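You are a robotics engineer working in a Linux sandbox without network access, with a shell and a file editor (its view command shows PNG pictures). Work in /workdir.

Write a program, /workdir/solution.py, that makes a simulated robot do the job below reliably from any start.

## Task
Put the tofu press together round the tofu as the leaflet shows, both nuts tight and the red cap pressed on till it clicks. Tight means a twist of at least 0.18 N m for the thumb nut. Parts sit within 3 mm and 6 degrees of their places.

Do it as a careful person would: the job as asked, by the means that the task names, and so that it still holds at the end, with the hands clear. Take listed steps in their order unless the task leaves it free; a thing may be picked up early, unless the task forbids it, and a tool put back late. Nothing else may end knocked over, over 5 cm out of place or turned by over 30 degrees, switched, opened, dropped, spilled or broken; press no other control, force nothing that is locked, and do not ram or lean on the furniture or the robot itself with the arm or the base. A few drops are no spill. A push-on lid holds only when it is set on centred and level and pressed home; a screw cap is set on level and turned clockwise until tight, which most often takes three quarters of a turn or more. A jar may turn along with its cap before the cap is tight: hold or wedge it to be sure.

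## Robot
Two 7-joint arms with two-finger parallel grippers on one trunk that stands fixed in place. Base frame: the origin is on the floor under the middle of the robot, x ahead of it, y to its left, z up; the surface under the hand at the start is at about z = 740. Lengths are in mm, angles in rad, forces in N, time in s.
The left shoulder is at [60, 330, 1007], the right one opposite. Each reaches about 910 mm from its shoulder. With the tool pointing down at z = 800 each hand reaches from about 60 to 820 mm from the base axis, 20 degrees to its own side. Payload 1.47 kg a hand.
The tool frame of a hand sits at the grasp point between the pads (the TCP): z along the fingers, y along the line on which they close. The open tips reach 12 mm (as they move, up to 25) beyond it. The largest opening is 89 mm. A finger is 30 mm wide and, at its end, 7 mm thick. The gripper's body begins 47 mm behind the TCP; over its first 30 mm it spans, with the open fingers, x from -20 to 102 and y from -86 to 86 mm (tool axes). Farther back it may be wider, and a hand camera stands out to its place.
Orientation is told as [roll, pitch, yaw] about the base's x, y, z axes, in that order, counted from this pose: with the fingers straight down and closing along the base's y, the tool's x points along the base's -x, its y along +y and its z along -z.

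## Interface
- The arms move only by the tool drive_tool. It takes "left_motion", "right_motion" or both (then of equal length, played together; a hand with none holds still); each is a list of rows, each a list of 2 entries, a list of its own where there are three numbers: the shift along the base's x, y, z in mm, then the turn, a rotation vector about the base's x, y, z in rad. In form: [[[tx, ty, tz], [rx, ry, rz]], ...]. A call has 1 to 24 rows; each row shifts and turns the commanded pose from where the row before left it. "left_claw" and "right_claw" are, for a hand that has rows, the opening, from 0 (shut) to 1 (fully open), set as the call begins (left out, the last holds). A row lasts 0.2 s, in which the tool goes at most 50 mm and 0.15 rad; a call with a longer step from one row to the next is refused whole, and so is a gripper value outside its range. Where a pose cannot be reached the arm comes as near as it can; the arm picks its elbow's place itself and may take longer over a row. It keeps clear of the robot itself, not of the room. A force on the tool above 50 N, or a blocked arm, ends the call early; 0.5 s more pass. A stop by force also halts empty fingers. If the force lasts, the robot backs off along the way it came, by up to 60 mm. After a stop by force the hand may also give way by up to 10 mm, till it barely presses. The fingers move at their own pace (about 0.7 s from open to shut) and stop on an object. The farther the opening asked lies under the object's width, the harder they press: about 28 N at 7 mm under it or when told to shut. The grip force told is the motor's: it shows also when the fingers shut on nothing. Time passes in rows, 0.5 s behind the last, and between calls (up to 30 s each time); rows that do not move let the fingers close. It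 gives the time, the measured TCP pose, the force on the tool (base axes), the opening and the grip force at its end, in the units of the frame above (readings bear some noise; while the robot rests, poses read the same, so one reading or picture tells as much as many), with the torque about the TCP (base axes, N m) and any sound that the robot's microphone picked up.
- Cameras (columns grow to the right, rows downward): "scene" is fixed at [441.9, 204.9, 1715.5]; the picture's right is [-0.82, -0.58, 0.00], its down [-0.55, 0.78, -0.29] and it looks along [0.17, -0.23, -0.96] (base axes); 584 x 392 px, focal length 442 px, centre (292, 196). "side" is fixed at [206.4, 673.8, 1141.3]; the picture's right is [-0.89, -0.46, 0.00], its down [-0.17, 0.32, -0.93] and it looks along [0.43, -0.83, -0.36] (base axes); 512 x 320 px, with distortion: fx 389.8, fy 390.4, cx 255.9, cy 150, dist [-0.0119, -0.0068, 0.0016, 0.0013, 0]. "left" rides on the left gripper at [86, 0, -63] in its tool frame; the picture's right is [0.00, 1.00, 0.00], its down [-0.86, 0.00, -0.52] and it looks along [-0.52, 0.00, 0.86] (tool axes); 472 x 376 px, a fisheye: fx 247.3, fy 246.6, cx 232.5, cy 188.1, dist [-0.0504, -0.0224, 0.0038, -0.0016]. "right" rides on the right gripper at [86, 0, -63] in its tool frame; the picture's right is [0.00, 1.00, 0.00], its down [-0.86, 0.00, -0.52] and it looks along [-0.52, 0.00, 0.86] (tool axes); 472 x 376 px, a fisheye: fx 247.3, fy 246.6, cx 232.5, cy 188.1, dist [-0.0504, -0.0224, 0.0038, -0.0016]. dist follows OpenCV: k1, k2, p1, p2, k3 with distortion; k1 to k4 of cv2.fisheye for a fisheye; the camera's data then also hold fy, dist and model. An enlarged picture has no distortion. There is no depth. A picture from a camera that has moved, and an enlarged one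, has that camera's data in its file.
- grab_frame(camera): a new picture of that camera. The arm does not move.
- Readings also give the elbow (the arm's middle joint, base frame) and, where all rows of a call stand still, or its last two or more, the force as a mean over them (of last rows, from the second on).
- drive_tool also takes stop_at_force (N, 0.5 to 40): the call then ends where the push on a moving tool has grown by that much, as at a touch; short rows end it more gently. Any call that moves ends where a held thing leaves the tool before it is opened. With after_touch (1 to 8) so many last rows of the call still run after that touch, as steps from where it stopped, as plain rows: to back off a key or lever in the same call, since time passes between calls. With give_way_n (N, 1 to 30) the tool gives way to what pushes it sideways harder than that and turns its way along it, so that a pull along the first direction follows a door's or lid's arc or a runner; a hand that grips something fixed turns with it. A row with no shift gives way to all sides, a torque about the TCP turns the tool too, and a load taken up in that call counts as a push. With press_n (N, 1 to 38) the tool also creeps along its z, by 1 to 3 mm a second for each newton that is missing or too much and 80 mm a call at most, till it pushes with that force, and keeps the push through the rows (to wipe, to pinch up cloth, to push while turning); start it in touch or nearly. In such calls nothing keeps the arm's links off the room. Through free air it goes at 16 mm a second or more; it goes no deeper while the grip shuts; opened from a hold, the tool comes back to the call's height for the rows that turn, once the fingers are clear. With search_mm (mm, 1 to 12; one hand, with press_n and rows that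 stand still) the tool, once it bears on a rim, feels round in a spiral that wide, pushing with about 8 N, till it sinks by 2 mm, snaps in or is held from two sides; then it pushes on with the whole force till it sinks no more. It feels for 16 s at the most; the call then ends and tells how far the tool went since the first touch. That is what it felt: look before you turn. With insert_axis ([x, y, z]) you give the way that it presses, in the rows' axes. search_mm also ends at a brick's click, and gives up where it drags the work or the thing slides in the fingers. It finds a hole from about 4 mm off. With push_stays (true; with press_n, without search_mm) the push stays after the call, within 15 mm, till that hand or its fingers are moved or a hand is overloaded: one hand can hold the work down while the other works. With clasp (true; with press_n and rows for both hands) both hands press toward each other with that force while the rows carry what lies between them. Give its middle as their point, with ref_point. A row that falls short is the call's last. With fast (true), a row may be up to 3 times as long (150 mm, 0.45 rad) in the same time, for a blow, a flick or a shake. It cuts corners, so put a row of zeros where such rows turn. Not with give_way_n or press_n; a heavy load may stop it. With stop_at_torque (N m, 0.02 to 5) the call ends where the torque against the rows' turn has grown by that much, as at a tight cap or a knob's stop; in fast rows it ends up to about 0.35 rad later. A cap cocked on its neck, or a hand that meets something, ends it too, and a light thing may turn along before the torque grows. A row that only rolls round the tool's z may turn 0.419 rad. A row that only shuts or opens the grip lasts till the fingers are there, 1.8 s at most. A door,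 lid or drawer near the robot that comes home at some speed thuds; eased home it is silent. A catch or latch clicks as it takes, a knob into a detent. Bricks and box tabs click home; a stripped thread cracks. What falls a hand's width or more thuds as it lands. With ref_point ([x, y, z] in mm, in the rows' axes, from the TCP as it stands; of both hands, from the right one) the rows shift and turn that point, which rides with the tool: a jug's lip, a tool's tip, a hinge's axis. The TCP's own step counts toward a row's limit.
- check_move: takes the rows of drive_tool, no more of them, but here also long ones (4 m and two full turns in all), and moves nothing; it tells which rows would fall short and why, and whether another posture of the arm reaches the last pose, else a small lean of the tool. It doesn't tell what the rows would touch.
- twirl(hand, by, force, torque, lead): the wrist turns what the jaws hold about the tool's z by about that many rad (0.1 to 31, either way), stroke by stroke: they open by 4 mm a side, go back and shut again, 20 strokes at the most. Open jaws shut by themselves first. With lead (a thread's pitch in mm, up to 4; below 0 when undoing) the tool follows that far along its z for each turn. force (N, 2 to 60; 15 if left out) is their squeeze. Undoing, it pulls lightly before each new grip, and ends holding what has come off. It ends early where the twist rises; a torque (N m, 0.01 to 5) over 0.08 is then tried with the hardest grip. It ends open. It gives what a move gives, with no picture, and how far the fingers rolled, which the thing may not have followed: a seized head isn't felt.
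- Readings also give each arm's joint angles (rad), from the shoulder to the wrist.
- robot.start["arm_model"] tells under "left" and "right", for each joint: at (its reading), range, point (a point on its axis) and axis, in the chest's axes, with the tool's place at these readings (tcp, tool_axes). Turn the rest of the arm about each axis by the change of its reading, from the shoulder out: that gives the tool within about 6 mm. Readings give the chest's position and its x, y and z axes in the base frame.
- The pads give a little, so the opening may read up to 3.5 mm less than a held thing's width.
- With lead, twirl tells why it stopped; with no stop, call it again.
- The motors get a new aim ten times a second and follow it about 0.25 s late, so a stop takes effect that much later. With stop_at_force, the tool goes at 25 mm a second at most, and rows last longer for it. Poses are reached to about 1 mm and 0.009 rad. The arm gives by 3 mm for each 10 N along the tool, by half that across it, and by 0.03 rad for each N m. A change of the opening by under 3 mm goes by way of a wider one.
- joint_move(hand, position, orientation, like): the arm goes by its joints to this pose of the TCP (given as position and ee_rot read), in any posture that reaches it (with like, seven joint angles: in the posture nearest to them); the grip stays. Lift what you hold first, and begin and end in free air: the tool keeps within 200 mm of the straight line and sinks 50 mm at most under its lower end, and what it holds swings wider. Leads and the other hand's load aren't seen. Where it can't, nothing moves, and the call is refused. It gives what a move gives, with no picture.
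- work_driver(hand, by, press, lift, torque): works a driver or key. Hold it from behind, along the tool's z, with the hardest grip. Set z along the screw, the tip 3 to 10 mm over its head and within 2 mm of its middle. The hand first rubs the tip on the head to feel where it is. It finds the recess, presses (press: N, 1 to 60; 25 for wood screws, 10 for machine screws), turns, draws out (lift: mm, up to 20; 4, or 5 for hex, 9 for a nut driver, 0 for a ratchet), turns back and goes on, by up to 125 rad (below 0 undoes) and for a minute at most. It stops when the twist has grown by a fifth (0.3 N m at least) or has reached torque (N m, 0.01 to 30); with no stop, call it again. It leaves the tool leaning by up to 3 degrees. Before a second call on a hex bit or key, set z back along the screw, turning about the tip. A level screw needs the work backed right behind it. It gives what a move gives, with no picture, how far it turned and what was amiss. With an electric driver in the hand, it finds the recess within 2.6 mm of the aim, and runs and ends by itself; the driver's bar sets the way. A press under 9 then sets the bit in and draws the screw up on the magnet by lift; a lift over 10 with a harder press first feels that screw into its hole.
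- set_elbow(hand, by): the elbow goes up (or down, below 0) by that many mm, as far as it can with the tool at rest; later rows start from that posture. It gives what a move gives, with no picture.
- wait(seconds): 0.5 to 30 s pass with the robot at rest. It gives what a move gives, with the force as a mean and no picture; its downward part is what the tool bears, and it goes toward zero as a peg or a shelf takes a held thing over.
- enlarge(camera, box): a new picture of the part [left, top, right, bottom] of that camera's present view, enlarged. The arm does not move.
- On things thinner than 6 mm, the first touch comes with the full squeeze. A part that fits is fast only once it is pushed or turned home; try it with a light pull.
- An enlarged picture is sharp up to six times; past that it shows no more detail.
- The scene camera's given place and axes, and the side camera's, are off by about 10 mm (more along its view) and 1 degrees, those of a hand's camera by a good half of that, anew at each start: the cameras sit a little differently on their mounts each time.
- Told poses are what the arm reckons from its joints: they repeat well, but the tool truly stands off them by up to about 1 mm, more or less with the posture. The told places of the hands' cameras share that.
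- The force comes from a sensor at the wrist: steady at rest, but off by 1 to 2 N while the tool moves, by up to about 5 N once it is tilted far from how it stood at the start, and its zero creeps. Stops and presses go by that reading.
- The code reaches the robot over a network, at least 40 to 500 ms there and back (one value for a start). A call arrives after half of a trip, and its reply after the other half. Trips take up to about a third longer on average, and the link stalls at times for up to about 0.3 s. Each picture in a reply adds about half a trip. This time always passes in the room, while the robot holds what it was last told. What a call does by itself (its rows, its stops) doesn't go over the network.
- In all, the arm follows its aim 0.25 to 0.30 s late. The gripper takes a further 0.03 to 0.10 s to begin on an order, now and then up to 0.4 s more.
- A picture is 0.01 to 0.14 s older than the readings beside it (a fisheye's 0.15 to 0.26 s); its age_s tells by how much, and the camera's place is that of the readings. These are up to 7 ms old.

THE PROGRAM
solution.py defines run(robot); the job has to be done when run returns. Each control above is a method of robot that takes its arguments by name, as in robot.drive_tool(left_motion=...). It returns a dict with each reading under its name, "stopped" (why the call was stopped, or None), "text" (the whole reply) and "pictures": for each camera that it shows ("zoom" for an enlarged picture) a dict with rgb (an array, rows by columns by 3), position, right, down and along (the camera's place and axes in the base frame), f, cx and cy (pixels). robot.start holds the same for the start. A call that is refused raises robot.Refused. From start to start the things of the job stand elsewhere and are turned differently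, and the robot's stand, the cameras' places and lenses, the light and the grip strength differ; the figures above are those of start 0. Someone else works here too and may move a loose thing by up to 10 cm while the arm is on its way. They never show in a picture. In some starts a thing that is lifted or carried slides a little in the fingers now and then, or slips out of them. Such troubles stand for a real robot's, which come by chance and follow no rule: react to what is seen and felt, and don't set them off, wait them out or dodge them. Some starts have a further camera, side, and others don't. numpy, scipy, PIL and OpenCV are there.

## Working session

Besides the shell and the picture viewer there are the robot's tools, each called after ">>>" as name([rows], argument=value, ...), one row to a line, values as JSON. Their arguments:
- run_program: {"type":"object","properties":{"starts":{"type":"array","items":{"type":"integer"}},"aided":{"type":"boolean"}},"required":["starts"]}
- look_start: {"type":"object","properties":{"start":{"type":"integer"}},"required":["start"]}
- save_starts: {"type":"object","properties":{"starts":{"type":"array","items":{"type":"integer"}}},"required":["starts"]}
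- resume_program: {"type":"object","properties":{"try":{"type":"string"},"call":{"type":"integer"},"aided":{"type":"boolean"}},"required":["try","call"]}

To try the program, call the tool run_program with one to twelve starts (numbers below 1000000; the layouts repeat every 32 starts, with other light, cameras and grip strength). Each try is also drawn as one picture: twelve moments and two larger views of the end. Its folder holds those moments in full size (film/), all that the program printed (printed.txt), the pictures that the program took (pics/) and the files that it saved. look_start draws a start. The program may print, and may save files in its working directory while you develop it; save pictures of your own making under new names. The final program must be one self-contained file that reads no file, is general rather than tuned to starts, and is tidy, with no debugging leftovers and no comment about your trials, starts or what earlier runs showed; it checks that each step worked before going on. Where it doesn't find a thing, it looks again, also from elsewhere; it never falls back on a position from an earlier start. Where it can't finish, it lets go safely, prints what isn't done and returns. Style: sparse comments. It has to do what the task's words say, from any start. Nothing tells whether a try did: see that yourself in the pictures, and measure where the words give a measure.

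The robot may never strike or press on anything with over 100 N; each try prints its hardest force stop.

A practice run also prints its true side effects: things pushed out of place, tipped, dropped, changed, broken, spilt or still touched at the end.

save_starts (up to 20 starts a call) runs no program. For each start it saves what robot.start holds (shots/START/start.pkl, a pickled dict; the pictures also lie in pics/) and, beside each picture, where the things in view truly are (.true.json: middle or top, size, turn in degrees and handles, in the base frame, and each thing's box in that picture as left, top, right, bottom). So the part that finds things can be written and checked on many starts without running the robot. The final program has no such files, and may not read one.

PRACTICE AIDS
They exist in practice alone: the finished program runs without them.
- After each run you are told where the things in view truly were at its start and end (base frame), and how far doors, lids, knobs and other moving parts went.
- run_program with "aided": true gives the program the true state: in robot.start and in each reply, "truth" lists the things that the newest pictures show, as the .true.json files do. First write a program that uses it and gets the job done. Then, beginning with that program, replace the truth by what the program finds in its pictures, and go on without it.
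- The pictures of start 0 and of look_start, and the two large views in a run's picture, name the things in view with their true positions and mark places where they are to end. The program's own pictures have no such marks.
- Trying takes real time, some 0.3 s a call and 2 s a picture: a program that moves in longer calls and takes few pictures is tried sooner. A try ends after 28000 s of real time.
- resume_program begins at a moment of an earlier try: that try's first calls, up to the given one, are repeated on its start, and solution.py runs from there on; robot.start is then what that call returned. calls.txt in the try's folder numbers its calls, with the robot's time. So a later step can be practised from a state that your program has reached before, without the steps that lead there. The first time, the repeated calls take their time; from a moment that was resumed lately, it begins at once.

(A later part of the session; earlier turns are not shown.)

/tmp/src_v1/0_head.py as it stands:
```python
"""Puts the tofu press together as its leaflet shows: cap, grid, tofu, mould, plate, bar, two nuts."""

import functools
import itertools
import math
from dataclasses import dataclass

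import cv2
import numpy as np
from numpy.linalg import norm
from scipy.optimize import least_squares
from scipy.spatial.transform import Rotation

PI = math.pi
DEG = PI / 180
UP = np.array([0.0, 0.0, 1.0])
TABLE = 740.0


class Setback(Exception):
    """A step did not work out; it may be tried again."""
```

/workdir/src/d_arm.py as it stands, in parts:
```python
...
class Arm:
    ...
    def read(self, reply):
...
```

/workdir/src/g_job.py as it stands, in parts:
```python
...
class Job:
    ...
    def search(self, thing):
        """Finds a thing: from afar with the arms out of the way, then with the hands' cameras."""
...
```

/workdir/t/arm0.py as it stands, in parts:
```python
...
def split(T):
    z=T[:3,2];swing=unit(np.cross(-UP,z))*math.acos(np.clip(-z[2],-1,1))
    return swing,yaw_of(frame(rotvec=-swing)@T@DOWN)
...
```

```bash
cd /workdir && cp -r src bak/v2c && cat > t/summ.py <<'E'
import re,glob,sys,numpy as np
np.set_printoptions(precision=1,suppress=True,linewidth=200)
for d in sorted(glob.glob('/workdir/runs/%03d_*'%int(sys.argv[1])),key=lambda d:int(d.split('start')[1])):
    L=open(d+'/trace.txt').read().split('\n');J=[];tw=[];cur=None;ins={};part=None;F=0;heard=set()
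    for l in L:
        m=re.search(r'\. ([lr]) .* F \[([^\]]*)\] M (\S+) w (\S+) (\S+) j7 (\S+) el \[([^\]]*)\](.*)',l)
        if '== mount' in l: part=l.split()[4]
        if '-- tighten' in l: cur=[];tw.append(cur)
        elif '-- ' in l: cur=None
        if '-- insert' in l: ins.setdefault(part,0);inins=True
        elif '-- ' in l: inins=False
        if m:
            J.append(np.r_[np.array(m.group(7).split(),float),float(m.group(6))]);F=max(F,np.linalg.norm(eval(m.group(2))))
            if cur is not None: cur.append(float(m.group(3)))
            if 'heard' in m.group(8): heard.add(part+':'+m.group(8).split('heard')[1][1:22].strip())
        if 'fit base' in l and inins: ins[part]+=1
    J=np.array(J)
    print(d.split('start')[1],'lean %.2f j3 %.1f j7 %.2f F %.0f'%(abs(np.sin(J[:,1])*np.sin(J[:,2]))[8:].max(),abs(J[8:,2]).max(),abs(J[:,6]).max(),F),'leant',sum('leant' in l for l in L),'jm',sum('joint_move' in l for l in L),'elb',sum('set_elbow' in l for l in L),'tw',[round(float(np.convolve(t,np.ones(3)/3).max()),2) for t in tw],{k:v for k,v in ins.items() if v>1+(k=='nut')},*sorted(heard))
E
python3 t/summ.py 20; grep -n "SETBACK\|== mount" runs/020_start47/trace.txt runs/020_start45/trace.txt | cut -d: -f3- | cut -c1-110; grep -n "moved press base" -B3 runs/020_start7/trace.txt | cut -c1-150
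```

```text
0 lean 0.38 j3 0.7 j7 2.91 F 5 leant 0 jm 0 elb 39 tw [0.48, 0.5] {'grid': 2} cap:snap
1 lean 0.46 j3 0.8 j7 2.48 F 9 leant 0 jm 0 elb 91 tw [0.51, 0.48] {} cap:snap
3 lean 0.59 j3 0.9 j7 2.76 F 5 leant 0 jm 0 elb 15 tw [0.55, 0.52] {} cap:snap
4 lean 0.56 j3 0.8 j7 2.95 F 8 leant 0 jm 0 elb 44 tw [0.51, 0.51] {'plate': 5} cap:snap
5 lean 0.53 j3 0.8 j7 3.04 F 3 leant 0 jm 0 elb 50 tw [0.46, 0.51] {'tofu': 2} cap:snap
6 lean 0.39 j3 0.6 j7 2.96 F 10 leant 0 jm 0 elb 39 tw [0.5, 0.47] {'grid': 4, 'tofu': 3, 'bar': 4} cap:snap
7 lean 0.40 j3 1.2 j7 2.86 F 7 leant 0 jm 0 elb 28 tw [0.44, 0.52] {'plate': 2} cap:snap
9 lean 0.48 j3 0.7 j7 2.90 F 4 leant 0 jm 0 elb 35 tw [0.53, 0.47] {} cap:snap
10 lean 0.80 j3 1.3 j7 2.96 F 6 leant 0 jm 0 elb 93 tw [0.52, 0.45] {} cap:snap
14 lean 0.41 j3 0.7 j7 2.78 F 30 leant 0 jm 0 elb 84 tw [0.49, 0.44] {} cap:snap
45 lean 0.46 j3 1.0 j7 2.84 F 14 leant 0 jm 0 elb 84 tw [0.47, 0.48] {'plate': 2} cap:snap
47 lean 0.40 j3 2.9 j7 2.72 F 6 leant 0 jm 1 elb 104 tw [0.49, 0.53] {'grid': 2, 'tofu': 2, 'mould': 2} cap:snap
[39 47s] == mount cap real 110 cpu 10
[70 105s] == mount grid real 209 cpu 29
[95 138s] == mount tofu real 265 cpu 34
[143 215s] !! SETBACK the tofu does not sit in its place
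[170 258s] == mount tofu real 427 cpu 48
[171 258s] == mount mould real 431 cpu 48
[179 275s] !! SETBACK the tofu has left its place
[203 315s] == mount tofu real 509 cpu 55
[242 377s] !! SETBACK the tofu has slipped out of the right hand
[243 378s] !! SETBACK the right hand was stopped: stopped in row 2 (right hand): the held thing left the tool
[274 428s] == mount tofu real 661 cpu 69
[319 491s] == mount mould real 751 cpu 75
[348 535s] == mount plate real 812 cpu 80
[378 574s] == mount bar real 877 cpu 86
[395 603s] !! SETBACK the bar has slipped out of the left hand
[433 659s] == mount bar real 978 cpu 92
[488 735s] !! SETBACK the bar has slipped out of the left hand
[545 820s] == mount bar real 1169 cpu 99
[585 882s] == mount nut real 1254 cpu 102
[652 995s] == mount nut real 1486 cpu 110
[57 67s] == mount cap real 134 cpu 7
[121 188s] == mount grid real 295 cpu 27
[154 234s] == mount tofu real 360 cpu 31
[177 267s] == mount mould real 411 cpu 36
[204 310s] == mount plate real 468 cpu 39
[232 352s] == mount bar real 542 cpu 46
[287 432s] == mount nut real 658 cpu 53
[348 539s] == mount nut real 854 cpu 59
[364 567s] !! SETBACK the nut is no longer where it was
[411 635s] == mount nut real 968 cpu 68
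563-[397 658s]   . r 5 [ 0.  0. 65.]  [583.7, -28.9, 960.4] F [-0.4, -0.2, -0.1] M 0.0 w 43.8 0.1 j7 -1.45 el [ 0.18  0.52  0.46  1.41 -0.23  1.28] 
564-[397 658s] -- verify right nut real 1131 cpu 64
565-[398 658s] look right v086
566:[398 658s]    moved press base [501.  -3. 807.] -24.0 0
```

```bash
cd /workdir && ls && wc -l src/* && cat build.sh && cat src/0_head.py src/a_geom.py src/b_parts.py
```

```text
bak
build.sh
lib0.py
mont.py
pics
runs
shots
solution.py
src
start0
t
   26 src/0_head.py
  164 src/a_geom.py
  130 src/b_parts.py
  312 src/c_vision.py
  203 src/d_arm.py
  249 src/e_table.py
  223 src/f_plan.py
  433 src/g_job.py
 1740 total
#!/bin/bash
cd /workdir; cat src/*.py $@ > solution.py; python3 -c "import ast;ast.parse(open('solution.py').read())"; wc -l solution.py
"""Puts the tofu press together as its leaflet shows: cap, grid, tofu, mould, plate, bar, two nuts."""

import collections
import contextlib
import functools
import itertools
import math
from dataclasses import dataclass

import cv2
import numpy as np
from numpy.linalg import norm
from scipy import ndimage
from scipy.optimize import least_squares
from scipy.spatial.transform import Rotation

PI = math.pi
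DEG = PI / 180
UP = np.array([0.0, 0.0, 1.0])
TABLE = 740.0


class Setback(Exception):
    """A step did not work out; it may be tried again."""


# ---------------------------------------------------------------- geometry

def frame(xyz=(0, 0, 0), rotvec=(0, 0, 0)):
    T = np.eye(4)
    T[:3, :3] = cv2.Rodrigues(np.array(rotvec, float))[0]
    T[:3, 3] = xyz
    return T


def flat(x, y, z, yaw=0.0):
    return frame((x, y, z), (0, 0, yaw))


def inv(T):
    out = np.eye(4)
    out[:3, :3] = T[:3, :3].T
    out[:3, 3] = -T[:3, :3].T @ T[:3, 3]
    return out


def apply(T, points):
    return np.asarray(points, float) @ T[:3, :3].T + T[:3, 3]


def shifted(T, by):
    out = T.copy()
    out[:3, 3] += by
    return out


def raised(T, dz):
    return shifted(T, (0, 0, dz))


def turned(T, rotvec, about):
    return frame(about, rotvec) @ shifted(T, np.negative(about))


def turn_of(T):
    return Rotation.from_matrix(T[:3, :3]).as_rotvec()


def yaw_of(T):
    return math.atan2(T[1, 0], T[0, 0])


def tilt_of(T):
    return math.acos(np.clip(T[2, 2], -1, 1))


def wrap(angle, period=2 * PI):
    return (angle + period / 2) % period - period / 2


def unit(v):
    return v / np.maximum(norm(v, axis=-1, keepdims=True), 1e-9)


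def rect(length, width, x=0.0, y=0.0, cut=0.0):
    a, b = length / 2, width / 2
    if cut:
        half = np.array([(a, cut - b), (a, b - cut), (a - cut, b), (cut - a, b)])
    else:
        half = np.array([(a, -b), (a, b)])
    return np.vstack([half, -half]) + (x, y)


def disc(diameter, x=0.0, y=0.0, sides=32):
    t = (np.arange(sides) + 0.5) * 2 * PI / sides
    return np.c_[np.cos(t), np.sin(t)] * diameter / 2 / math.cos(PI / sides) + (x, y)


class Shape:
    """Convex solids, and points on the edges by which a camera can follow them."""

    def __init__(self, step=2.5):
        self.step = step
        self.solids, self.blocks, self.corners = [], [], []
        self.edges = np.zeros((0, 13))

    def edge(self, a, b, n1, n2, crease):
        count = max(1, int(norm(b - a) / self.step + 0.37))
        points = a + np.outer((np.arange(count) + 0.5) / count, b - a)
        rest = np.tile(np.r_[unit(b - a), n1, n2, crease], (count, 1))
        self.edges = np.vstack([self.edges, np.c_[points, rest]])

    def solid(self, *levels, crease=False, outline=True, opaque=True):
        """A solid through (outline, height) levels, from the bottom up."""
        rings = [np.c_[ring, np.full(len(ring), z)] for ring, z in levels]
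        count = len(rings[0])
        faces = [np.tile(-UP, (count, 1))]
        faces += [unit(np.cross(np.roll(a, -1, 0) - a, b - a)) for a, b in zip(rings, rings[1:])]
        faces += [np.tile(UP, (count, 1))]
        for k, ring in enumerate(rings if outline else []):
            for i in range(count):
                self.edge(ring[i], ring[(i + 1) % count], faces[k][i], faces[k + 1][i], crease)
                if k + 1 < len(rings):
                    self.edge(ring[i], rings[k + 1][i], faces[k + 1][i - 1], faces[k + 1][i], False)
        if opaque:
            normals = np.vstack([-UP, *faces[1:-1], UP])
            through = np.vstack([rings[0][0], *rings[:-1], rings[-1][0]])
            self.solids.append((normals, (normals * through).sum(1)))
            self.blocks.append(np.vstack(rings))
        if outline:
            self.corners.append(np.vstack(rings))
        return self

    def prism(self, ring, bottom, top, **options):
        return self.solid((ring, bottom), (ring, top), **options)

    def mark(self, ring, z, facing=1):
        """The rim of a hole in a level face."""
        ring = np.c_[ring, np.full(len(ring), z)]
        for a, b in zip(ring, np.roll(ring, -1, 0)):
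            self.edge(a, b, UP * facing, UP * facing, True)
        return self

    def hides(self, points, eye, grow):
        hidden = np.zeros(len(points), bool)
        for normals, offsets in self.solids:
            room = offsets + grow - points @ normals.T
            rate = (eye - points) @ normals.T
            rate[np.abs(rate) < 1e-9] = 1e-9
            t = room / rate
            enter = np.maximum(np.where(rate < 0, t, 0).max(1), 0)
            leave = np.minimum(np.where(rate > 0, t, 1).min(1), 1)
            hidden |= enter < leave
        return hidden

    def facing(self, eye):
        """Indices of the edge points that show from the eye."""
        e = self.edges
        ray = unit(eye - e[:, :3])
        a, b = (ray * e[:, 6:9]).sum(1), (ray * e[:, 9:12]).sum(1)
        index = np.flatnonzero((a * b < 0) | ((np.minimum(a, b) > 0.1) & (e[:, 12] > 0)))
        return index[~self.hides(e[index, :3], eye, -0.05)]


class Boxes:
    """Boxes (x0, x1, y0, y1, z0, z1) that stand for a body when clearances are reckoned."""

    def __init__(self, *boxes):
        limits = np.array(boxes, float).reshape(-1, 3, 2)
        self.middle, self.half = limits.mean(2), (limits[..., 1] - limits[..., 0]) / 2
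        self.corners = np.array([list(itertools.product(*box)) for box in limits])
        self.points = np.vstack([np.linspace(a, b, int(norm(b - a) / 7) + 2) for box in self.corners
                                 for a, b in itertools.combinations(box, 2) if (a != b).sum() == 1])
        self.centre = (self.points.min(0) + self.points.max(0)) / 2
        self.radius = norm(self.points - self.centre, axis=1).max()

    def lowest(self, pose):
        return apply(pose, self.corners)[..., 2].min()

    def distance(self, points):
        out = np.abs(points[:, None] - self.middle) - self.half
        return (norm(np.maximum(out, 0), axis=2) + np.minimum(out.max(2), 0)).min()

    def gap(self, other, relative):
        """Distance to another body that stands at the given pose relative to this one."""
        far = self.distance(apply(relative, [other.centre])) - other.radius
        if far > 60:
            return far
        return min(self.distance(apply(relative, other.points)),
                   other.distance(apply(inv(relative), self.corners.reshape(-1, 3))))


# ---------------------------------------------------------------- the things

# A tone is log(red / green), log(blue / green), log(green).
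# A colour is a range of tones, from in shade to in glare, less the tone of the table's wood; and a tolerance.
WOOD = 0.29, -0.29, 4.2
WHITE = (-0.27, 0.22, 0.6), (-0.28, 0.24, 1.15), (0.055, 0.05, 0.3)
CREAM = (-0.22, 0.09, 0.35), (-0.25, 0.14, 1.0), (0.045, 0.04, 0.35)
PAPER = (-0.28, 0.21, 0.95), (-0.28, 0.21, 1.05), (0.09, 0.10, 0.28)
GREEN = (-0.95, -0.35, -0.1), (-0.52, 0.02, 0.6), (0.10, 0.12, 1.0)
ORANGE = (0.12, -1.3, -0.3), (0.05, -0.6, 0.0), (0.13, 0.13, 1.0)
TAN = (-0.02, -0.28, 0.15), (-0.12, -0.04, 0.7), (0.038, 0.045, 0.55)
GREY = (-0.24, 0.21, -0.9), (-0.31, 0.29, 0.15), (0.075, 0.085, 0.3)
DARK_GREY = (-0.24, 0.22, -1.1), (-0.29, 0.28, -0.3), (0.08, 0.08, 0.35)
RED = (0.8, 0.02, -0.7), (0.3, 0.16, 0.2), (0.11, 0.12, 1.1)
BLUE = (-0.55, 0.66, -0.1), (-0.37, 0.47, 0.3), (0.10, 0.08, 0.8)

POSTS = (-88.0, 8.0), (88.0, 8.0)
RECESS = 0.0, 8.0
SPOUT = 50.2, -48.1
STUD_TOP = 135.0
PITCH = 1.25
NUT_WIDTH = 31.4


def block(length, width, bottom, top, bevel):
    narrow, full = rect(length - 2 * bevel, width - 2 * bevel, cut=0.3 * bevel), rect(length, width, cut=bevel)
    return (narrow, bottom), (full, bottom + bevel), (full, top - bevel), (narrow, top)


def centred(length, width, bottom, top, x=0.0, y=0.0):
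    return x - length / 2, x + length / 2, y - width / 2, y + width / 2, bottom, top


def base_shape():
    shape = Shape(4).solid(*block(219.8, 134.8, 0, 30, 1.1)).mark(disc(7, *SPOUT), 40)
    for post in POSTS:
        shape.prism(disc(14, *post, 16), 30, 111).prism(disc(8, *post, 16), 111, STUD_TOP)
    return shape


def grid_shape():
    shape = Shape().prism(rect(108, 49), 0, 16)
    for slot in range(8):
        shape.mark(rect(3, 34, 12 * slot - 42), 16).mark(rect(3, 34, 12 * slot - 42), 0, -1)
    return shape


def mould_shape():
    shape = Shape().prism(rect(117, 58), 0, 58, crease=True, opaque=False).mark(rect(112, 53), 58)
    for side in (-1, 1):
        shape.prism(rect(117, 2.5, 0, 27.75 * side), 0, 58, outline=False)
        shape.prism(rect(2.5, 58, 57.25 * side, 0), 0, 58, outline=False)
    return shape


def plate_shape():
    handle = rect(60, 24, cut=3)
    return Shape().prism(rect(108, 49), 0, 8).solid((handle, 7), (handle, 32), (rect(56, 20, cut=2), 34))


def drilled(shape, diameter, top, *places):
    for x in places:
        shape.mark(disc(diameter, x), top).mark(disc(diameter, x), 0, -1)
    return shape


@dataclass(frozen=True)
class Stance:
    """A way in which a part can lie. Turns are rotation vectors in degrees."""
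    grip: float                 # height of the finger tips over its foot
    turn: tuple = (0, 0, 0)     # from upright
    tip: tuple = None           # turned so and let go, it comes to lie nearer to upright


@dataclass(eq=False)
class Kind:
    name: str
    colour: tuple
    shape: Shape
    body: Boxes
    stances: tuple = (Stance(0),)
    period: float = PI
    two_faced: bool = False     # it is the same upside down
    squeeze: float = 7.0        # how far under its width the fingers are told to shut
    slide: float = 0.0          # how far from its middle they may take it
    lean: float = 0.0

    def stance(self, pose):
        """The stance nearest to a pose, and the look-alike of that pose that goes with it."""
        rolls = np.arange(0, 6.28, self.period)
        twins = [turned(flat(0, 0, 0, roll), (over, 0, 0), self.body.centre)
                 for over in (0, PI)[:1 + self.two_faced] for roll in rolls]
        return min(((stance, pose @ twin) for stance in self.stances for twin in twins),
                   key=lambda item: round(tilt_of(item[1] @ frame(rotvec=-np.radians(item[0].turn))), 4))

    def resting(self, pose):
        """The pose shifted so that the thing's middle is over the origin and its foot at height 0."""
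        return shifted(pose, -np.r_[apply(pose, self.body.centre)[:2], self.body.lowest(pose)])


OVER, SIDEWAYS, ENDWAYS = (180, 0, 0), (90, 0, 0), (0, 90, 0)

BASE = Kind("base", WHITE, base_shape(),
            Boxes(centred(220, 135, 0, 30), centred(10, 10, 30, 40, *SPOUT),
                  *(centred(13, 13, 30, 111, *post) for post in POSTS),
                  *(centred(8, 8, 111, STUD_TOP, *post) for post in POSTS)), period=2 * PI)
GRID = Kind("grid", GREEN, grid_shape(), Boxes(centred(108, 49, 0, 16)),
            (Stance(7.5), Stance(37, SIDEWAYS, (45, 0, 0)), Stance(85, ENDWAYS, (0, 70, 0))), two_faced=True, slide=36)
TOFU = Kind("tofu", CREAM, Shape().solid(*block(104, 45, 0, 36, 2)), Boxes(centred(104, 45, 0, 36)),
            (Stance(10), Stance(29, SIDEWAYS, (55, 0, 0)), Stance(70, ENDWAYS, (0, 70, 0))),
            two_faced=True, squeeze=1.6, slide=8)
MOULD = Kind("mould", ORANGE, mould_shape(), Boxes(centred(117, 58, 0, 58)),
             (Stance(33), Stance(48, SIDEWAYS, (56, 0, 0)), Stance(85, ENDWAYS, (0, 70, 0))),
             two_faced=True, squeeze=6, slide=32)
PLATE = Kind("plate", GREEN, plate_shape(), Boxes(centred(108, 49, 0, 8), centred(60, 24, 8, 34)),
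             (Stance(16), Stance(39, SIDEWAYS, (-45, 0, 0)), Stance(25, OVER, (38, 0, 0))), slide=20)
BAR = Kind("bar", TAN, drilled(Shape().prism(rect(205.8, 25.6), 0, 16), 9.4, 16, -88, 88),
           Boxes(centred(206, 26, 0, 16)), (Stance(3), Stance(17, SIDEWAYS, (45, 0, 0))), two_faced=True, slide=48)
NUT = Kind("nut", GREY, drilled(Shape(1).prism(disc(NUT_WIDTH, sides=8), 6, 18).mark(disc(18), 0, -1)
                                .prism(disc(18, sides=16), 0, 6, outline=False), 8.5, 18, 0),
           Boxes(centred(NUT_WIDTH, NUT_WIDTH, 0, 18)),
           (Stance(6), Stance(3, ENDWAYS, (0, -75, 0)), Stance(2, OVER, (0, 80, 0))), period=PI / 4, slide=9)
CAP = Kind("cap", RED, Shape(1).solid((disc(20), 0), (disc(20), 18), (disc(16), 20)).mark(disc(12), 0, -1),
           Boxes(centred(20, 20, 0, 20)),
           (Stance(5), Stance(2, ENDWAYS, (0, -70, 0)), Stance(2, OVER, (0, 70, 0))), period=PI / 32, slide=10)
DISH = Kind("dish", BLUE, Shape(4).prism(rect(150, 95, cut=11), 0, 10), Boxes(centred(150, 95, 0, 10)))
LEAFLET = Kind("leaflet", PAPER, Shape(10).prism(rect(297, 420, 148.5), -3, 0),
               Boxes((0, 297, -210, 210, -60, 0)), period=2 * PI, lean=-62 * DEG)
```

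```bash
cd /workdir && cat src/c_vision.py src/d_arm.py
```

```text
# ---------------------------------------------------------------- vision

def tones(image):
    log = np.log(np.asarray(image, np.float32) + 6)
    return np.dstack([log[..., 0] - log[..., 1], log[..., 2] - log[..., 1], log[..., 1]])


def usual_tone(tone, near, spread):
    alike = tone[norm((tone - near)[..., :2], axis=2) < spread]
    return np.median(alike, axis=0) if len(alike) else np.array(near)


def told_pose(picture):
    axes = Rotation.from_matrix(np.c_[picture["right"], picture["down"], picture["along"]])
    return frame(picture["position"], axes.as_rotvec())


class Camera:
    def __init__(self, robot, name, box=(0, 0, 1, 1)):
        self.robot, self.name = robot, name
        first = robot.start["pictures"][name]
        self.focal, self.centre = first["f"], np.array([first["cx"], first["cy"]])
        self.size = np.array(first["rgb"].shape[1::-1])
        self.box = np.tile(self.size, 2) * box
        tone = tones(first["rgb"])
        self.wood = usual_tone(tone, usual_tone(tone, WOOD, 0.2), 0.1)
        self.mount, self.correction, self.calibrated = told_pose(first), np.eye(4), False

    def square(self, middle, half):
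        half = np.clip(half, 32, self.size.min() / 2)
        middle = np.clip(middle, half, self.size - half)
        return np.r_[middle - half, middle + half]

    def fisheye_box(self, place, radius):
        ray = apply(inv(self.mount @ self.correction), place)
        return self.square(self.centre + self.focal * math.acos(unit(ray)[2]) * unit(ray[:2]),
                           self.focal * math.atan2(radius, norm(ray)))

    def look(self, box=None):
        box = (self.box if box is None else box).astype(int).tolist()
        return View(self.robot.enlarge(camera=self.name, box=box)["pictures"]["zoom"], self)


class View:
    """A picture without distortion, and the pose of the camera that took it."""

    def __init__(self, picture, camera):
        self.image = cv2.GaussianBlur(np.asarray(picture["rgb"], np.float32), (0, 0), 0.8)
        self.mount = camera.mount
        self.pose = self.mount @ camera.correction @ inv(self.mount) @ told_pose(picture)
        self.focal = picture["f"]
        self.centre = np.array([picture["cx"], picture["cy"]]) - 0.5
        self.clear = np.pad(np.ones(np.array(self.image.shape[:2]) - 4, np.uint8), 2)
        self.grain = 2 + 1.5 * np.median(norm(self.image[:, 2:] - self.image[:, :-2], axis=2))
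        tone = tones(self.image)
        self.tone = tone - np.r_[camera.wood[:2], usual_tone(tone, camera.wood, 0.15)[2]].astype(np.float32)

    def project(self, pose, points):
        q = apply(inv(self.pose) @ pose, points)
        return q[:, :2] / np.maximum(q[:, 2:], 5) * self.focal + self.centre

    def on_level(self, pixel, z):
        ray = self.pose[:3, :3] @ np.r_[(pixel - self.centre) / self.focal, 1]
        return self.pose[:3, 3] + ray * (z - self.pose[2, 3]) / min(ray[2], -0.05)

    def scale(self, point):
        """Pixels to the millimetre at a point."""
        return self.focal / max(apply(inv(self.pose), point)[2], 40)

    def shows(self, pixels):
        return sample(self.clear, pixels[None], cv2.INTER_NEAREST)[0] > 0 if len(pixels) else np.zeros(0, bool)

    def cover(self, pose, solids, grow):
        """Leaves out of account what these convex solids hide."""
        for corners in solids:
            if apply(inv(self.pose) @ pose, corners)[:, 2].min() > 5:
                hull = cv2.convexHull(self.project(pose, corners).round().astype(np.int32))
                cv2.fillConvexPoly(self.clear, hull, 0)
                cv2.polylines(self.clear, [hull], True, 0, 1 + int(2 * grow * self.scale(apply(pose, corners[0]))))

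    def likeness(self, colour):
        shade, glare, tolerance = np.array(colour, np.float32)
        tone, span = (self.tone - shade) / tolerance, (glare - shade) / tolerance
        nearest = np.clip(tone @ span / (span @ span), 0, 1)[..., None] * span
        return np.clip(2 - norm(tone - nearest, axis=2), 0, 1)


def sample(image, pixels, how=cv2.INTER_CUBIC):
    return cv2.remap(image, pixels.astype(np.float32), None, how)


def match(view, alike, kind, pose, turns, reach):
    """Turns and shifts a thing's silhouette to where it covers its colour best. Gives score and pose."""
    middle = np.vstack(kind.shape.corners).mean(0)
    place = apply(pose, middle)
    size = norm(np.vstack(kind.shape.corners) - middle, axis=1).max() * view.scale(place)
    zoom, half, room = 36 / size, 56, int(reach * 36 / size) + 2
    origin = view.project(pose, [middle])[0]
    to_patch = np.c_[np.eye(2) * zoom, half + room - origin * zoom]
    patch = cv2.warpAffine((2 * alike - 1) * view.clear, to_patch, (2 * (half + room) + 1,) * 2)
    if kind in (MOULD, DISH):
        patch = cv2.morphologyEx(patch, cv2.MORPH_CLOSE, np.ones((27, 27)))
    best = -1.0, pose
    for turn in turns:
        trial = turned(pose, turn * UP, place)
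        inside = np.zeros((2 * half + 1,) * 2, np.uint8)
        for corners in kind.shape.corners:
            outline = ((view.project(trial, corners) - origin) * zoom + half) * 16
            cv2.fillConvexPoly(inside, cv2.convexHull(outline.astype(np.int32)), 1, shift=4)
        around = cv2.dilate(inside, np.ones((11, 11))) - inside
        kernel = (inside / max(inside.sum(), 1) - around / max(around.sum(), 1)) / 2
        _, score, _, at = cv2.minMaxLoc(cv2.matchTemplate(patch, kernel.astype(np.float32), cv2.TM_CCORR))
        if score > best[0]:
            best = score, shifted(trial, view.on_level(origin + (np.array(at) - room) / zoom, place[2]) - place)
    return best


def spot(view, kind, rest):
    """Where a thing that lies as in the pose rest may be in the picture: (score, pose), the best first."""
    alike = view.likeness(kind.colour)
    corners = apply(rest, np.vstack(kind.shape.corners))
    middle, extent = corners.mean(0), np.sort(np.ptp(corners[:, :2], axis=0))
    blobs = cv2.morphologyEx((alike > 0.5) * view.clear, cv2.MORPH_OPEN, np.ones((2, 2)))
    step = min(0.2, 0.8 * extent[0] / extent[1])
    found = []
    for left, top, width, height, area in cv2.connectedComponentsWithStats(blobs)[2][1:]:
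        place = view.on_level(np.array([left + width / 2, top + height / 2]), middle[2])
        scale = view.scale(place)
        if area < 0.1 * extent.prod() * scale ** 2:
            continue
        reach = extent[1] * scale
        seeds = [np.linspace(start, start + span, 2 * int(1 + span / reach / 1.6) + 1)[1::2]
                 for start, span in ((left, width), (top, height))]
        for seed in itertools.product(*seeds) if len(seeds[0]) * len(seeds[1]) < 20 else []:
            place = view.on_level(np.array(seed), middle[2])
            if 200 < place[0] < 1150 and abs(place[1]) < 800:
                pose = shifted(rest, place - middle)
                score, pose = match(view, alike, kind, pose, np.arange(0, kind.period, step), reach)
                if score > 0.25:
                    found.append(match(view, alike, kind, pose, np.arange(-4, 5) * 0.04, reach / 4))
    return sorted(found, key=lambda item: -item[0])


def slotted(view, pose):
    """Whether a green thing at this pose shows the slots of the grid."""
    along, across = np.meshgrid(np.arange(-48, 48), np.arange(-14, 15, 2))
    pixels = view.project(pose, np.c_[along.ravel(), across.ravel(), np.full(along.size, 16)])
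    shown = view.shows(pixels)
    light = sample(view.tone, pixels[None])[0, shown, 2]
    return shown.any() and abs(np.mean((light - light.mean()) * np.exp(2j * PI * along.ravel()[shown] / 12))) > 0.03


def edge_offsets(view, shape, pose, reach, blockers=()):
    """For the edge points in sight: place, way across the edge, how far that way the picture has it, and if at all."""
    eye = apply(inv(pose), view.pose[:3, 3])
    edges = shape.edges[shape.facing(eye)]
    edges = edges[view.shows(view.project(pose, edges[:, :3]))]
    for other, at in blockers:
        into = inv(at) @ pose
        edges = edges[~other.hides(apply(into, edges[:, :3]), apply(into, eye), 0.8)]
    points, along = edges[:, :3], edges[:, 3:6]
    across = unit(np.cross(points - eye, along))
    if not len(points):
        return points, across, np.zeros(0), np.zeros(0, bool)
    pixels = view.project(pose, points)
    sideways = view.project(pose, points + across) - pixels
    onward = unit(view.project(pose, points + along) - pixels)[:, None]
    normal = onward[..., ::-1] * (-0.8, 0.8)
    steps = np.linspace(-1, 1, 41)
    spans = np.maximum(reach, 2.5 / norm(sideways, axis=1))
    line = pixels[:, None] + sideways[:, None] * np.outer(spans, steps)[..., None]
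    contrast = norm(sum(sample(view.image, line + k * onward + normal) - sample(view.image, line + k * onward - normal)
                        for k in (-1.5, 0, 1.5)), axis=2) / 3
    before, here, after = contrast[:, :-2], contrast[:, 1:-1], contrast[:, 2:]
    peaks = (here >= before) & (here > after) & (here > view.grain)
    best = np.arange(len(points)), (peaks * np.sqrt(here) * np.exp(-steps[1:-1] ** 2)).argmax(1)
    bend = np.minimum(before[best] - 2 * here[best] + after[best], -1e-6)
    offsets = spans * (steps[1:-1][best[1]] + 0.025 * np.clip((before[best] - after[best]) / bend, -1, 1))
    return points, across, offsets, peaks[best]


def slopes(pose, points, across):
    """How the offsets change with a shift and a turn in the frame that the pose is given in."""
    across = across @ pose[:3, :3].T
    return np.c_[across, np.cross(apply(pose, points), across)]


def solve(rows, offsets, doubt, so_far, noise):
    """A least-squares step that passes over outliers and minds how much each unknown is in doubt."""
    prior = 2 / np.square(doubt)
    step = np.zeros(len(prior))
    for _ in range(6):
        weighted = rows / (1 + ((offsets - rows @ step) / noise) ** 2)[:, None] ** 2
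        step = np.linalg.solve(weighted.T @ rows + np.diag(prior), weighted.T @ offsets - prior * so_far)
    return step


# How much in doubt the shifts (mm) and turns (rad) of a thing are.
LYING = 20, 20, 0.5, 0.002, 0.002, 0.5
LOOSE = 20, 20, 10, 0.02, 0.02, 0.5
AFAR = 20, 20, 30, 0.02, 0.02, 0.5
FALLEN = 5, 5, 5, 0.2, 0.2, 0.2
GRIPPED = 6, 0.5, 6, 0.01, 0.1, 0.02
PINCHED = 0.3, 0.3, 3, 0.005, 0.005, 0.005
STEADY = 0.3, 0.3, 0.2, 0.003, 0.003, 0.005


def refine(views, shape, pose, doubt, pivot, blockers):
    """Gives for each edge point in sight whether it agrees with its picture, and the pose."""
    moved = np.zeros(6)
    for span in np.geomspace(5, 1, 8):
        points, across, offsets, seen = map(np.concatenate, zip(*(edge_offsets(view, shape, pose, span, blockers)
                                                                  for view in views)))
        if seen.sum() < 25:
            return np.zeros(len(seen) + 1, bool), pose
        step = solve(slopes(inv(pivot) @ pose, points, across)[seen], offsets[seen], doubt, moved, 0.4 * span)
        pose = pivot @ frame(step[:3], step[3:]) @ inv(pivot) @ pose
        moved += step
    return seen & (np.abs(offsets) < 0.3 * len(views) ** 0.5 + 0.5 / views[0].scale(pose[:3, 3])), pose


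def fit(views, shape, guesses, doubt=LYING, pivot=None, blockers=()):
    """Lays a shape's edges on those in the pictures. Gives the share of them that agree, and the pose."""
    nudges = [n for n, d in zip(np.diag([7, 7, 7, 0.1, 0.1, 0.1]), doubt) if d > 0.7 * n.max()]
    best = 0.0, guesses[0]
    for nudge in [np.zeros(6), *nudges, *(-n for n in nudges)]:
        for guess in guesses:
            about = frame(guess[:3, 3]) if pivot is None else pivot
            start = about @ frame(nudge[:3], nudge[3:]) @ inv(about) @ guess
            agree, pose = refine(views, shape, start, doubt, about, blockers)
            if agree.mean() > best[0] + 0.02:
                best = agree.mean(), pose
        if best[0] > 0.93:
            break
    return best


def fit_camera(sightings):
    """How a hand's camera truly sits, and where a thing on the table is, from (view, seen pose) pairs."""
    def unpack(x):
        return frame(x[:3], x[3:6]), flat(x[6], x[7], TABLE, x[8])

    def misses(x):
        correction, pose = unpack(x)
        errors = [inv(pose) @ view.mount @ correction @ inv(view.mount) @ seen for view, seen in sightings]
        return np.r_[x[:3] / 8, x[3:6] / 0.012, np.ravel([(e[:3, 3] / 0.5, turn_of(e) / 0.004) for e in errors])]

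    first = sightings[0][1]
    result = least_squares(misses, np.r_[np.zeros(6), first[:2, 3], yaw_of(first)], x_scale="jac", loss="soft_l1")
    if np.abs(result.fun).max() > 8:
        raise Setback("the views of the base do not agree")
    return unpack(result.x)


def colour_votes(view, kind):
    """For each pixel: 1 if it has the thing's colour, -1 if it has not, 0 if it is left out of account."""
    return (2 * view.likeness(DARK_GREY if kind is NUT else kind.colour) - 1) * view.clear


def gather(views, kind, near):
    """The middle of the lump of a thing's colour on which several views agree, or None."""
    step, radius = 6, kind.body.radius
    points = np.mgrid[-180:181:step, -180:181:step, 6:160:step].transpose(1, 2, 3, 0) + (*near[:2], TABLE)
    votes = sum(sample(colour_votes(view, kind), view.project(np.eye(4), points.reshape(-1, 3))
                       .reshape(len(points), -1, 2), cv2.INTER_LINEAR) for view in views)
    filled = np.clip(votes.reshape(points.shape[:3]) - 1, 0, None)
    inner, outer = (ndimage.gaussian_filter(filled, k * radius / step, mode="constant") for k in (0.5, 1.2))
    middle = points.reshape(-1, 3)[(inner - 1.5 * outer).argmax()]
    lump = filled * (norm(points - middle, axis=3) < 1.4 * radius)
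    return np.tensordot(lump, points, 3) / lump.sum() if lump.sum() > radius else None


def tumbles(views, kind, middle, blockers):
    """Poses in any attitude in which a thing's silhouette covers its colour: (score, pose), the best first."""
    side, centre, radius = 80, kind.body.centre, kind.body.radius
    patches = []
    for view in views:
        pitch = 3 * radius * view.scale(middle) / side
        corner = view.project(np.eye(4), [middle])[0] - pitch * side / 2
        pixels = corner + pitch * np.dstack(np.meshgrid(range(side), range(side)))
        votes = sample(cv2.GaussianBlur(colour_votes(view, kind), (0, 0), pitch / 3), pixels, cv2.INTER_LINEAR)
        rays = np.c_[pixels.reshape(-1, 2) - view.centre, np.full(side * side, view.focal)]
        for other, at in blockers:
            into = inv(at) @ view.pose
            hidden = other.hides(apply(into, rays / view.scale(middle)), into[:3, 3], 0).reshape(side, side)
            votes[hidden & (votes < 0)] *= 0.3
        patches.append((view, corner, pitch, votes))
    total = sum(votes.clip(0).sum() for *_, votes in patches) + 1

    def rated(pose):
        score = 0
        for view, corner, pitch, votes in patches:
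            inside = np.zeros((side, side), np.uint8)
            for corners in kind.shape.blocks:
                outline = (view.project(pose, corners) - corner) * 16 / pitch
                cv2.fillConvexPoly(inside, cv2.convexHull(outline.astype(np.int32)), 1, shift=4)
            score += (votes * inside).sum()
        return score / total, pose

    def best(items, count):
        return sorted(items, key=lambda item: -item[0])[:count]

    chance = np.random.default_rng(0)
    found = [rated(turned(frame(middle - centre), turn, middle)) for turn in Rotation.random(400, 0).as_rotvec()]
    for count, spreads in ((40, np.geomspace(0.25, 0.08, 40)), (10, np.geomspace(0.12, 0.015, 120))):
        found = best(found, count)
        for spread, k in itertools.product(spreads, range(count)):
            shift, turn = chance.normal(0, spread, (2, 3)) * (chance.random((2, 3)) < 0.5)
            found[k], = best([found[k], rated(found[k][1] @ turned(frame(shift * radius / 2), 2 * turn, centre))], 1)
    return best(found, 10)


# ---------------------------------------------------------------- the arms

DOWN = np.diag([-1.0, 1.0, -1.0, 1.0])
STILL = (0, 0, 0), (0, 0, 0)
WIDEST = 88.9
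STRETCH = 641.0     # from shoulder to wrist, with some in reserve


def tip(width):
    """How far the fingers reach beyond the TCP at this opening."""
    return math.sqrt(55 ** 2 - (width / 2 - 9) ** 2) - 30


@functools.lru_cache(None)
def hand_bodies(width):
    """The fingers, and the rest of the hand."""
    end, inner = tip(width), width / 2
    finger = [(-16, 16, inner, inner + thick, end - back, end - front)
              for thick, front, back in ((7, 0, 18), (14, 18, 40), (24, 40, 62))]
    knuckle = 60 + 0.3 * width
    return (Boxes(*finger, *((x0, x1, -y1, -y0, z0, z1) for x0, x1, y0, y1, z0, z1 in finger)),
            Boxes((-8, 8, -knuckle, knuckle, end - 100, end - 62), (-26, 26, -52, 52, -85, -47),
                  (-38, 38, -52, 52, -150, -85), (-56, -30, -17, 17, -122, -78), (74, 110, -17, 17, -96, -57),
                  (30, 80, -7, 7, -130, -85), (-48, 48, -48, 48, -290, -150)))


def swing_and_yaw(pose):
    axis = pose[:3, 2]
    swing = unit(np.cross(-UP, axis)) * math.acos(np.clip(-axis[2], -1, 1))
    return swing, yaw_of(frame(rotvec=-swing) @ pose @ DOWN)


def tool_pose(position, yaw, swing=(0, 0, 0)):
    return frame(position, swing) @ flat(0, 0, 0, yaw) @ DOWN


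def rows_between(poses):
    return [(b[:3, 3] - a[:3, 3], turn_of(b @ inv(a))) for a, b in zip(poses, poses[1:])]


class Arm:
    def __init__(self, robot, name):
        self.robot, self.name = robot, name
        self.side = 1 if name == "left" else -1
        self.shoulder = np.add(robot.start["chest position"], robot.start["arm_model"][name]["point"][0])
        self.camera = Camera(robot, name, (0.2, 0.21, 0.8, 0.91))
        self.load = self.held = None    # the thing in the fingers, and its pose in the tool's frame
        self.grasp = self.pose = None
        self.read(robot.start)

    def read(self, reply):
        def own(key):
            return np.array(reply[f"{self.name}_{key}"], float)
        pose = frame(own("position"), Rotation.from_euler("xyz", own("ee_rot")).as_rotvec()) @ DOWN
        if self.pose is not None:
            self.camera.mount = pose @ inv(self.pose) @ self.camera.mount
        self.pose, self.joints = pose, own("joint angles")
        self.force, self.twist, self.elbow = own("wrist_force"), own("moment")[2], own("elbow")
        self.width, self.squeeze = float(own("width")), float(own("grasp_force"))

    def bearing(self, point):
        return math.atan2(point[1] - self.shoulder[1], point[0] - self.shoulder[0])

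    def winding(self, pose):
        """Roughly how far the last joint is from its lower stop at this pose."""
        return self.side * (swing_and_yaw(pose)[1] - self.bearing(pose[:3, 3])) % (2 * PI)

    def upright(self, position, winding):
        return tool_pose(position, self.bearing(position) + self.side * winding)

    def wrist(self, pose):
        flange, axis = apply(pose, (0, 0, -247)), pose[:3, 2]
        inward = self.shoulder - flange
        return flange + 76 * unit(inward - axis * (inward @ axis))

    def slack(self, pose):
        return STRETCH - norm(self.wrist(pose) - self.shoulder)

    def reaches(self, pose, lift=0.0):
        return min(self.slack(pose), self.slack(raised(pose, lift))) > 0 and 0.3 < self.winding(pose) < 5.8

    def drawn_in(self, pose):
        for _ in range(100):
            if self.slack(pose) > 0:
                break
            pose = shifted(pose, 3 * unit((self.shoulder - pose[:3, 3]) * (1, 1, 0)))
        return pose

    def course(self, goal, start=None):
        """Poses on the straight way to the goal, turning the way that the last joint allows."""
        winding = self.winding(self.pose if start is None else start)
        if start is None:
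            start, winding = self.pose, self.joints[6] + PI + wrap(winding - self.joints[6] - PI)
        a, b = (np.r_[pose[:3, 3], self.bearing(pose[:3, 3]) + self.side * wound, swing_and_yaw(pose)[0]]
                for pose, wound in ((start, winding), (goal, self.winding(goal))))
        count = max(norm((b - a)[:3]) / 35, norm((b - a)[3:]) / 0.135)
        return [tool_pose(v[:3], v[3], v[4:]) for v in np.linspace(a, b, int(count) + 2)]

    def can_pass(self, *poses):
        way = [self.pose]
        for start, goal in zip((None, *poses), poses):
            way += self.course(goal, start)[:0:-10][::-1]
        try:
            reply = self.robot.check_move(**{f"{self.name}_motion": np.array(rows_between(way)).tolist()})
        except self.robot.Refused:
            return False
        return not any("fall short" in key for key in reply)

    def drive(self, rows, **options):
        reply = self.robot.drive_tool(**{f"{self.name}_motion": np.array(rows, float).tolist()}, **options)
        self.read(reply)
        stopped = reply["stopped"]
        if self.load and self.squeeze < 1:
            part = self.release()
            part.lose()
            raise Setback(f"the {part.kind.name} has slipped out of the {self.name} hand")
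        if stopped and ("left the tool" in stopped or not any(key.startswith("stop_at") for key in options)):
            raise Setback(f"the {self.name} hand was stopped: {stopped.split(';')[0]}")
        return reply

    def release(self):
        part, self.load = self.load, None
        part.pose = self.pose @ self.held
        return part

    def lift_elbow(self):
        """Keeps the elbow over the line from shoulder to wrist, and so away from the walls."""
        for _ in range(6):
            if abs(np.sin(self.joints[1:3]).prod()) < 0.2:
                break
            self.read(self.robot.set_elbow(hand=self.name, by=200))

    def unwind_shoulder(self):
        if abs(self.joints[2]) > PI / 2:
            like = self.joints * (0, -1, 0, 1, 0, 1, 1)
            like[0] = -self.side * self.bearing(self.pose[:3, 3])
            angles = Rotation.from_rotvec(turn_of(self.pose @ DOWN)).as_euler("xyz")
            with contextlib.suppress(self.robot.Refused):
                self.read(self.robot.joint_move(hand=self.name, position=self.pose[:3, 3].tolist(),
                                                orientation=angles.tolist(), like=like.tolist()))

    def sweep(self, poses):
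        """Follows a long way in legs, with the elbow kept up."""
        start = self.bearing(self.pose[:3, 3])
        for _, (*leg,) in itertools.groupby(poses, lambda pose: int((self.bearing(pose[:3, 3]) - start) / 0.3)):
            self.lift_elbow()
            self.follow(leg, rest=2 * (leg[-1] is poses[-1]))

    def follow(self, poses, rest=0):
        rows = []
        for shift, turn in rows_between([self.pose, *poses]):
            count = int(max(norm(shift) / 49, norm(turn) / 0.149)) + 1
            rows += [(shift / count, turn / count)] * count
        rows += [STILL] * rest
        for first in range(0, len(rows), 24):
            self.drive(rows[first:first + 24])

    def settle(self, goal, steps):
        """Comes down to the goal in steps, so that the scatter of the joints averages out."""
        self.follow([raised(goal, 2 * steps)], rest=2)
        for step in range(steps):
            (shift, turn), = rows_between([self.pose, raised(goal, 2 * (steps - step))])
            gain = 1 if norm(shift) > 2 else 1 / (step + 2)
            self.drive([(gain * shift - 2 * UP, gain * turn), STILL])
        if norm(goal[:3, 3] - self.pose[:3, 3]) > 3:
            raise Setback(f"the {self.name} hand falls short of its aim")

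    def feel(self, shift, force, step=1.0):
        """Goes that far, or till it meets this force."""
        count = int(norm(shift) / step) + 1
        for first in range(0, count, 24):
            reply = self.drive([(shift / count, (0, 0, 0))] * min(24, count - first), stop_at_force=force)
            if reply["stopped"]:
                break
        return reply

    def stroke(self, way=1):
        """How far the wrist can still roll clockwise, or the other way."""
        return 2.65 + way * self.side * self.joints[6]

    def spin(self, angle, lead=0.0, **options):
        """Rolls the upright hand clockwise. Tells whether it was stopped."""
        count = int(abs(angle) / 0.41) + 1
        row = -UP * lead * angle / count / (2 * PI), -UP * angle / count
        return bool(self.drive([row] * count, **options)["stopped"])

    def grip(self, width):
        self.drive([STILL], **{f"{self.name}_claw": float(np.clip(width / WIDEST, 0, 1))})

    def rise(self, height):
        self.follow([self.drawn_in(raised(self.pose, dz)) for dz in np.linspace(0, height, int(height / 30) + 2)[1:]], 2)

    def mask(self, view, own):
        """Leaves this arm out of account in a picture."""
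        fingers, rest = hand_bodies(round(self.width))
        view.cover(self.pose, fingers.corners, 1.5 if own and self.camera.calibrated else 8)
        if not own:
            view.cover(self.pose, rest.corners, 8)
            cube = np.array(list(itertools.product((-50, 50), repeat=3)))
            joints = self.shoulder, self.elbow, self.wrist(self.pose), apply(self.pose, (0, 0, -247))
            view.cover(np.eye(4), [np.vstack([a + cube, b + cube]) for a, b in zip(joints, joints[1:])], 8)
```

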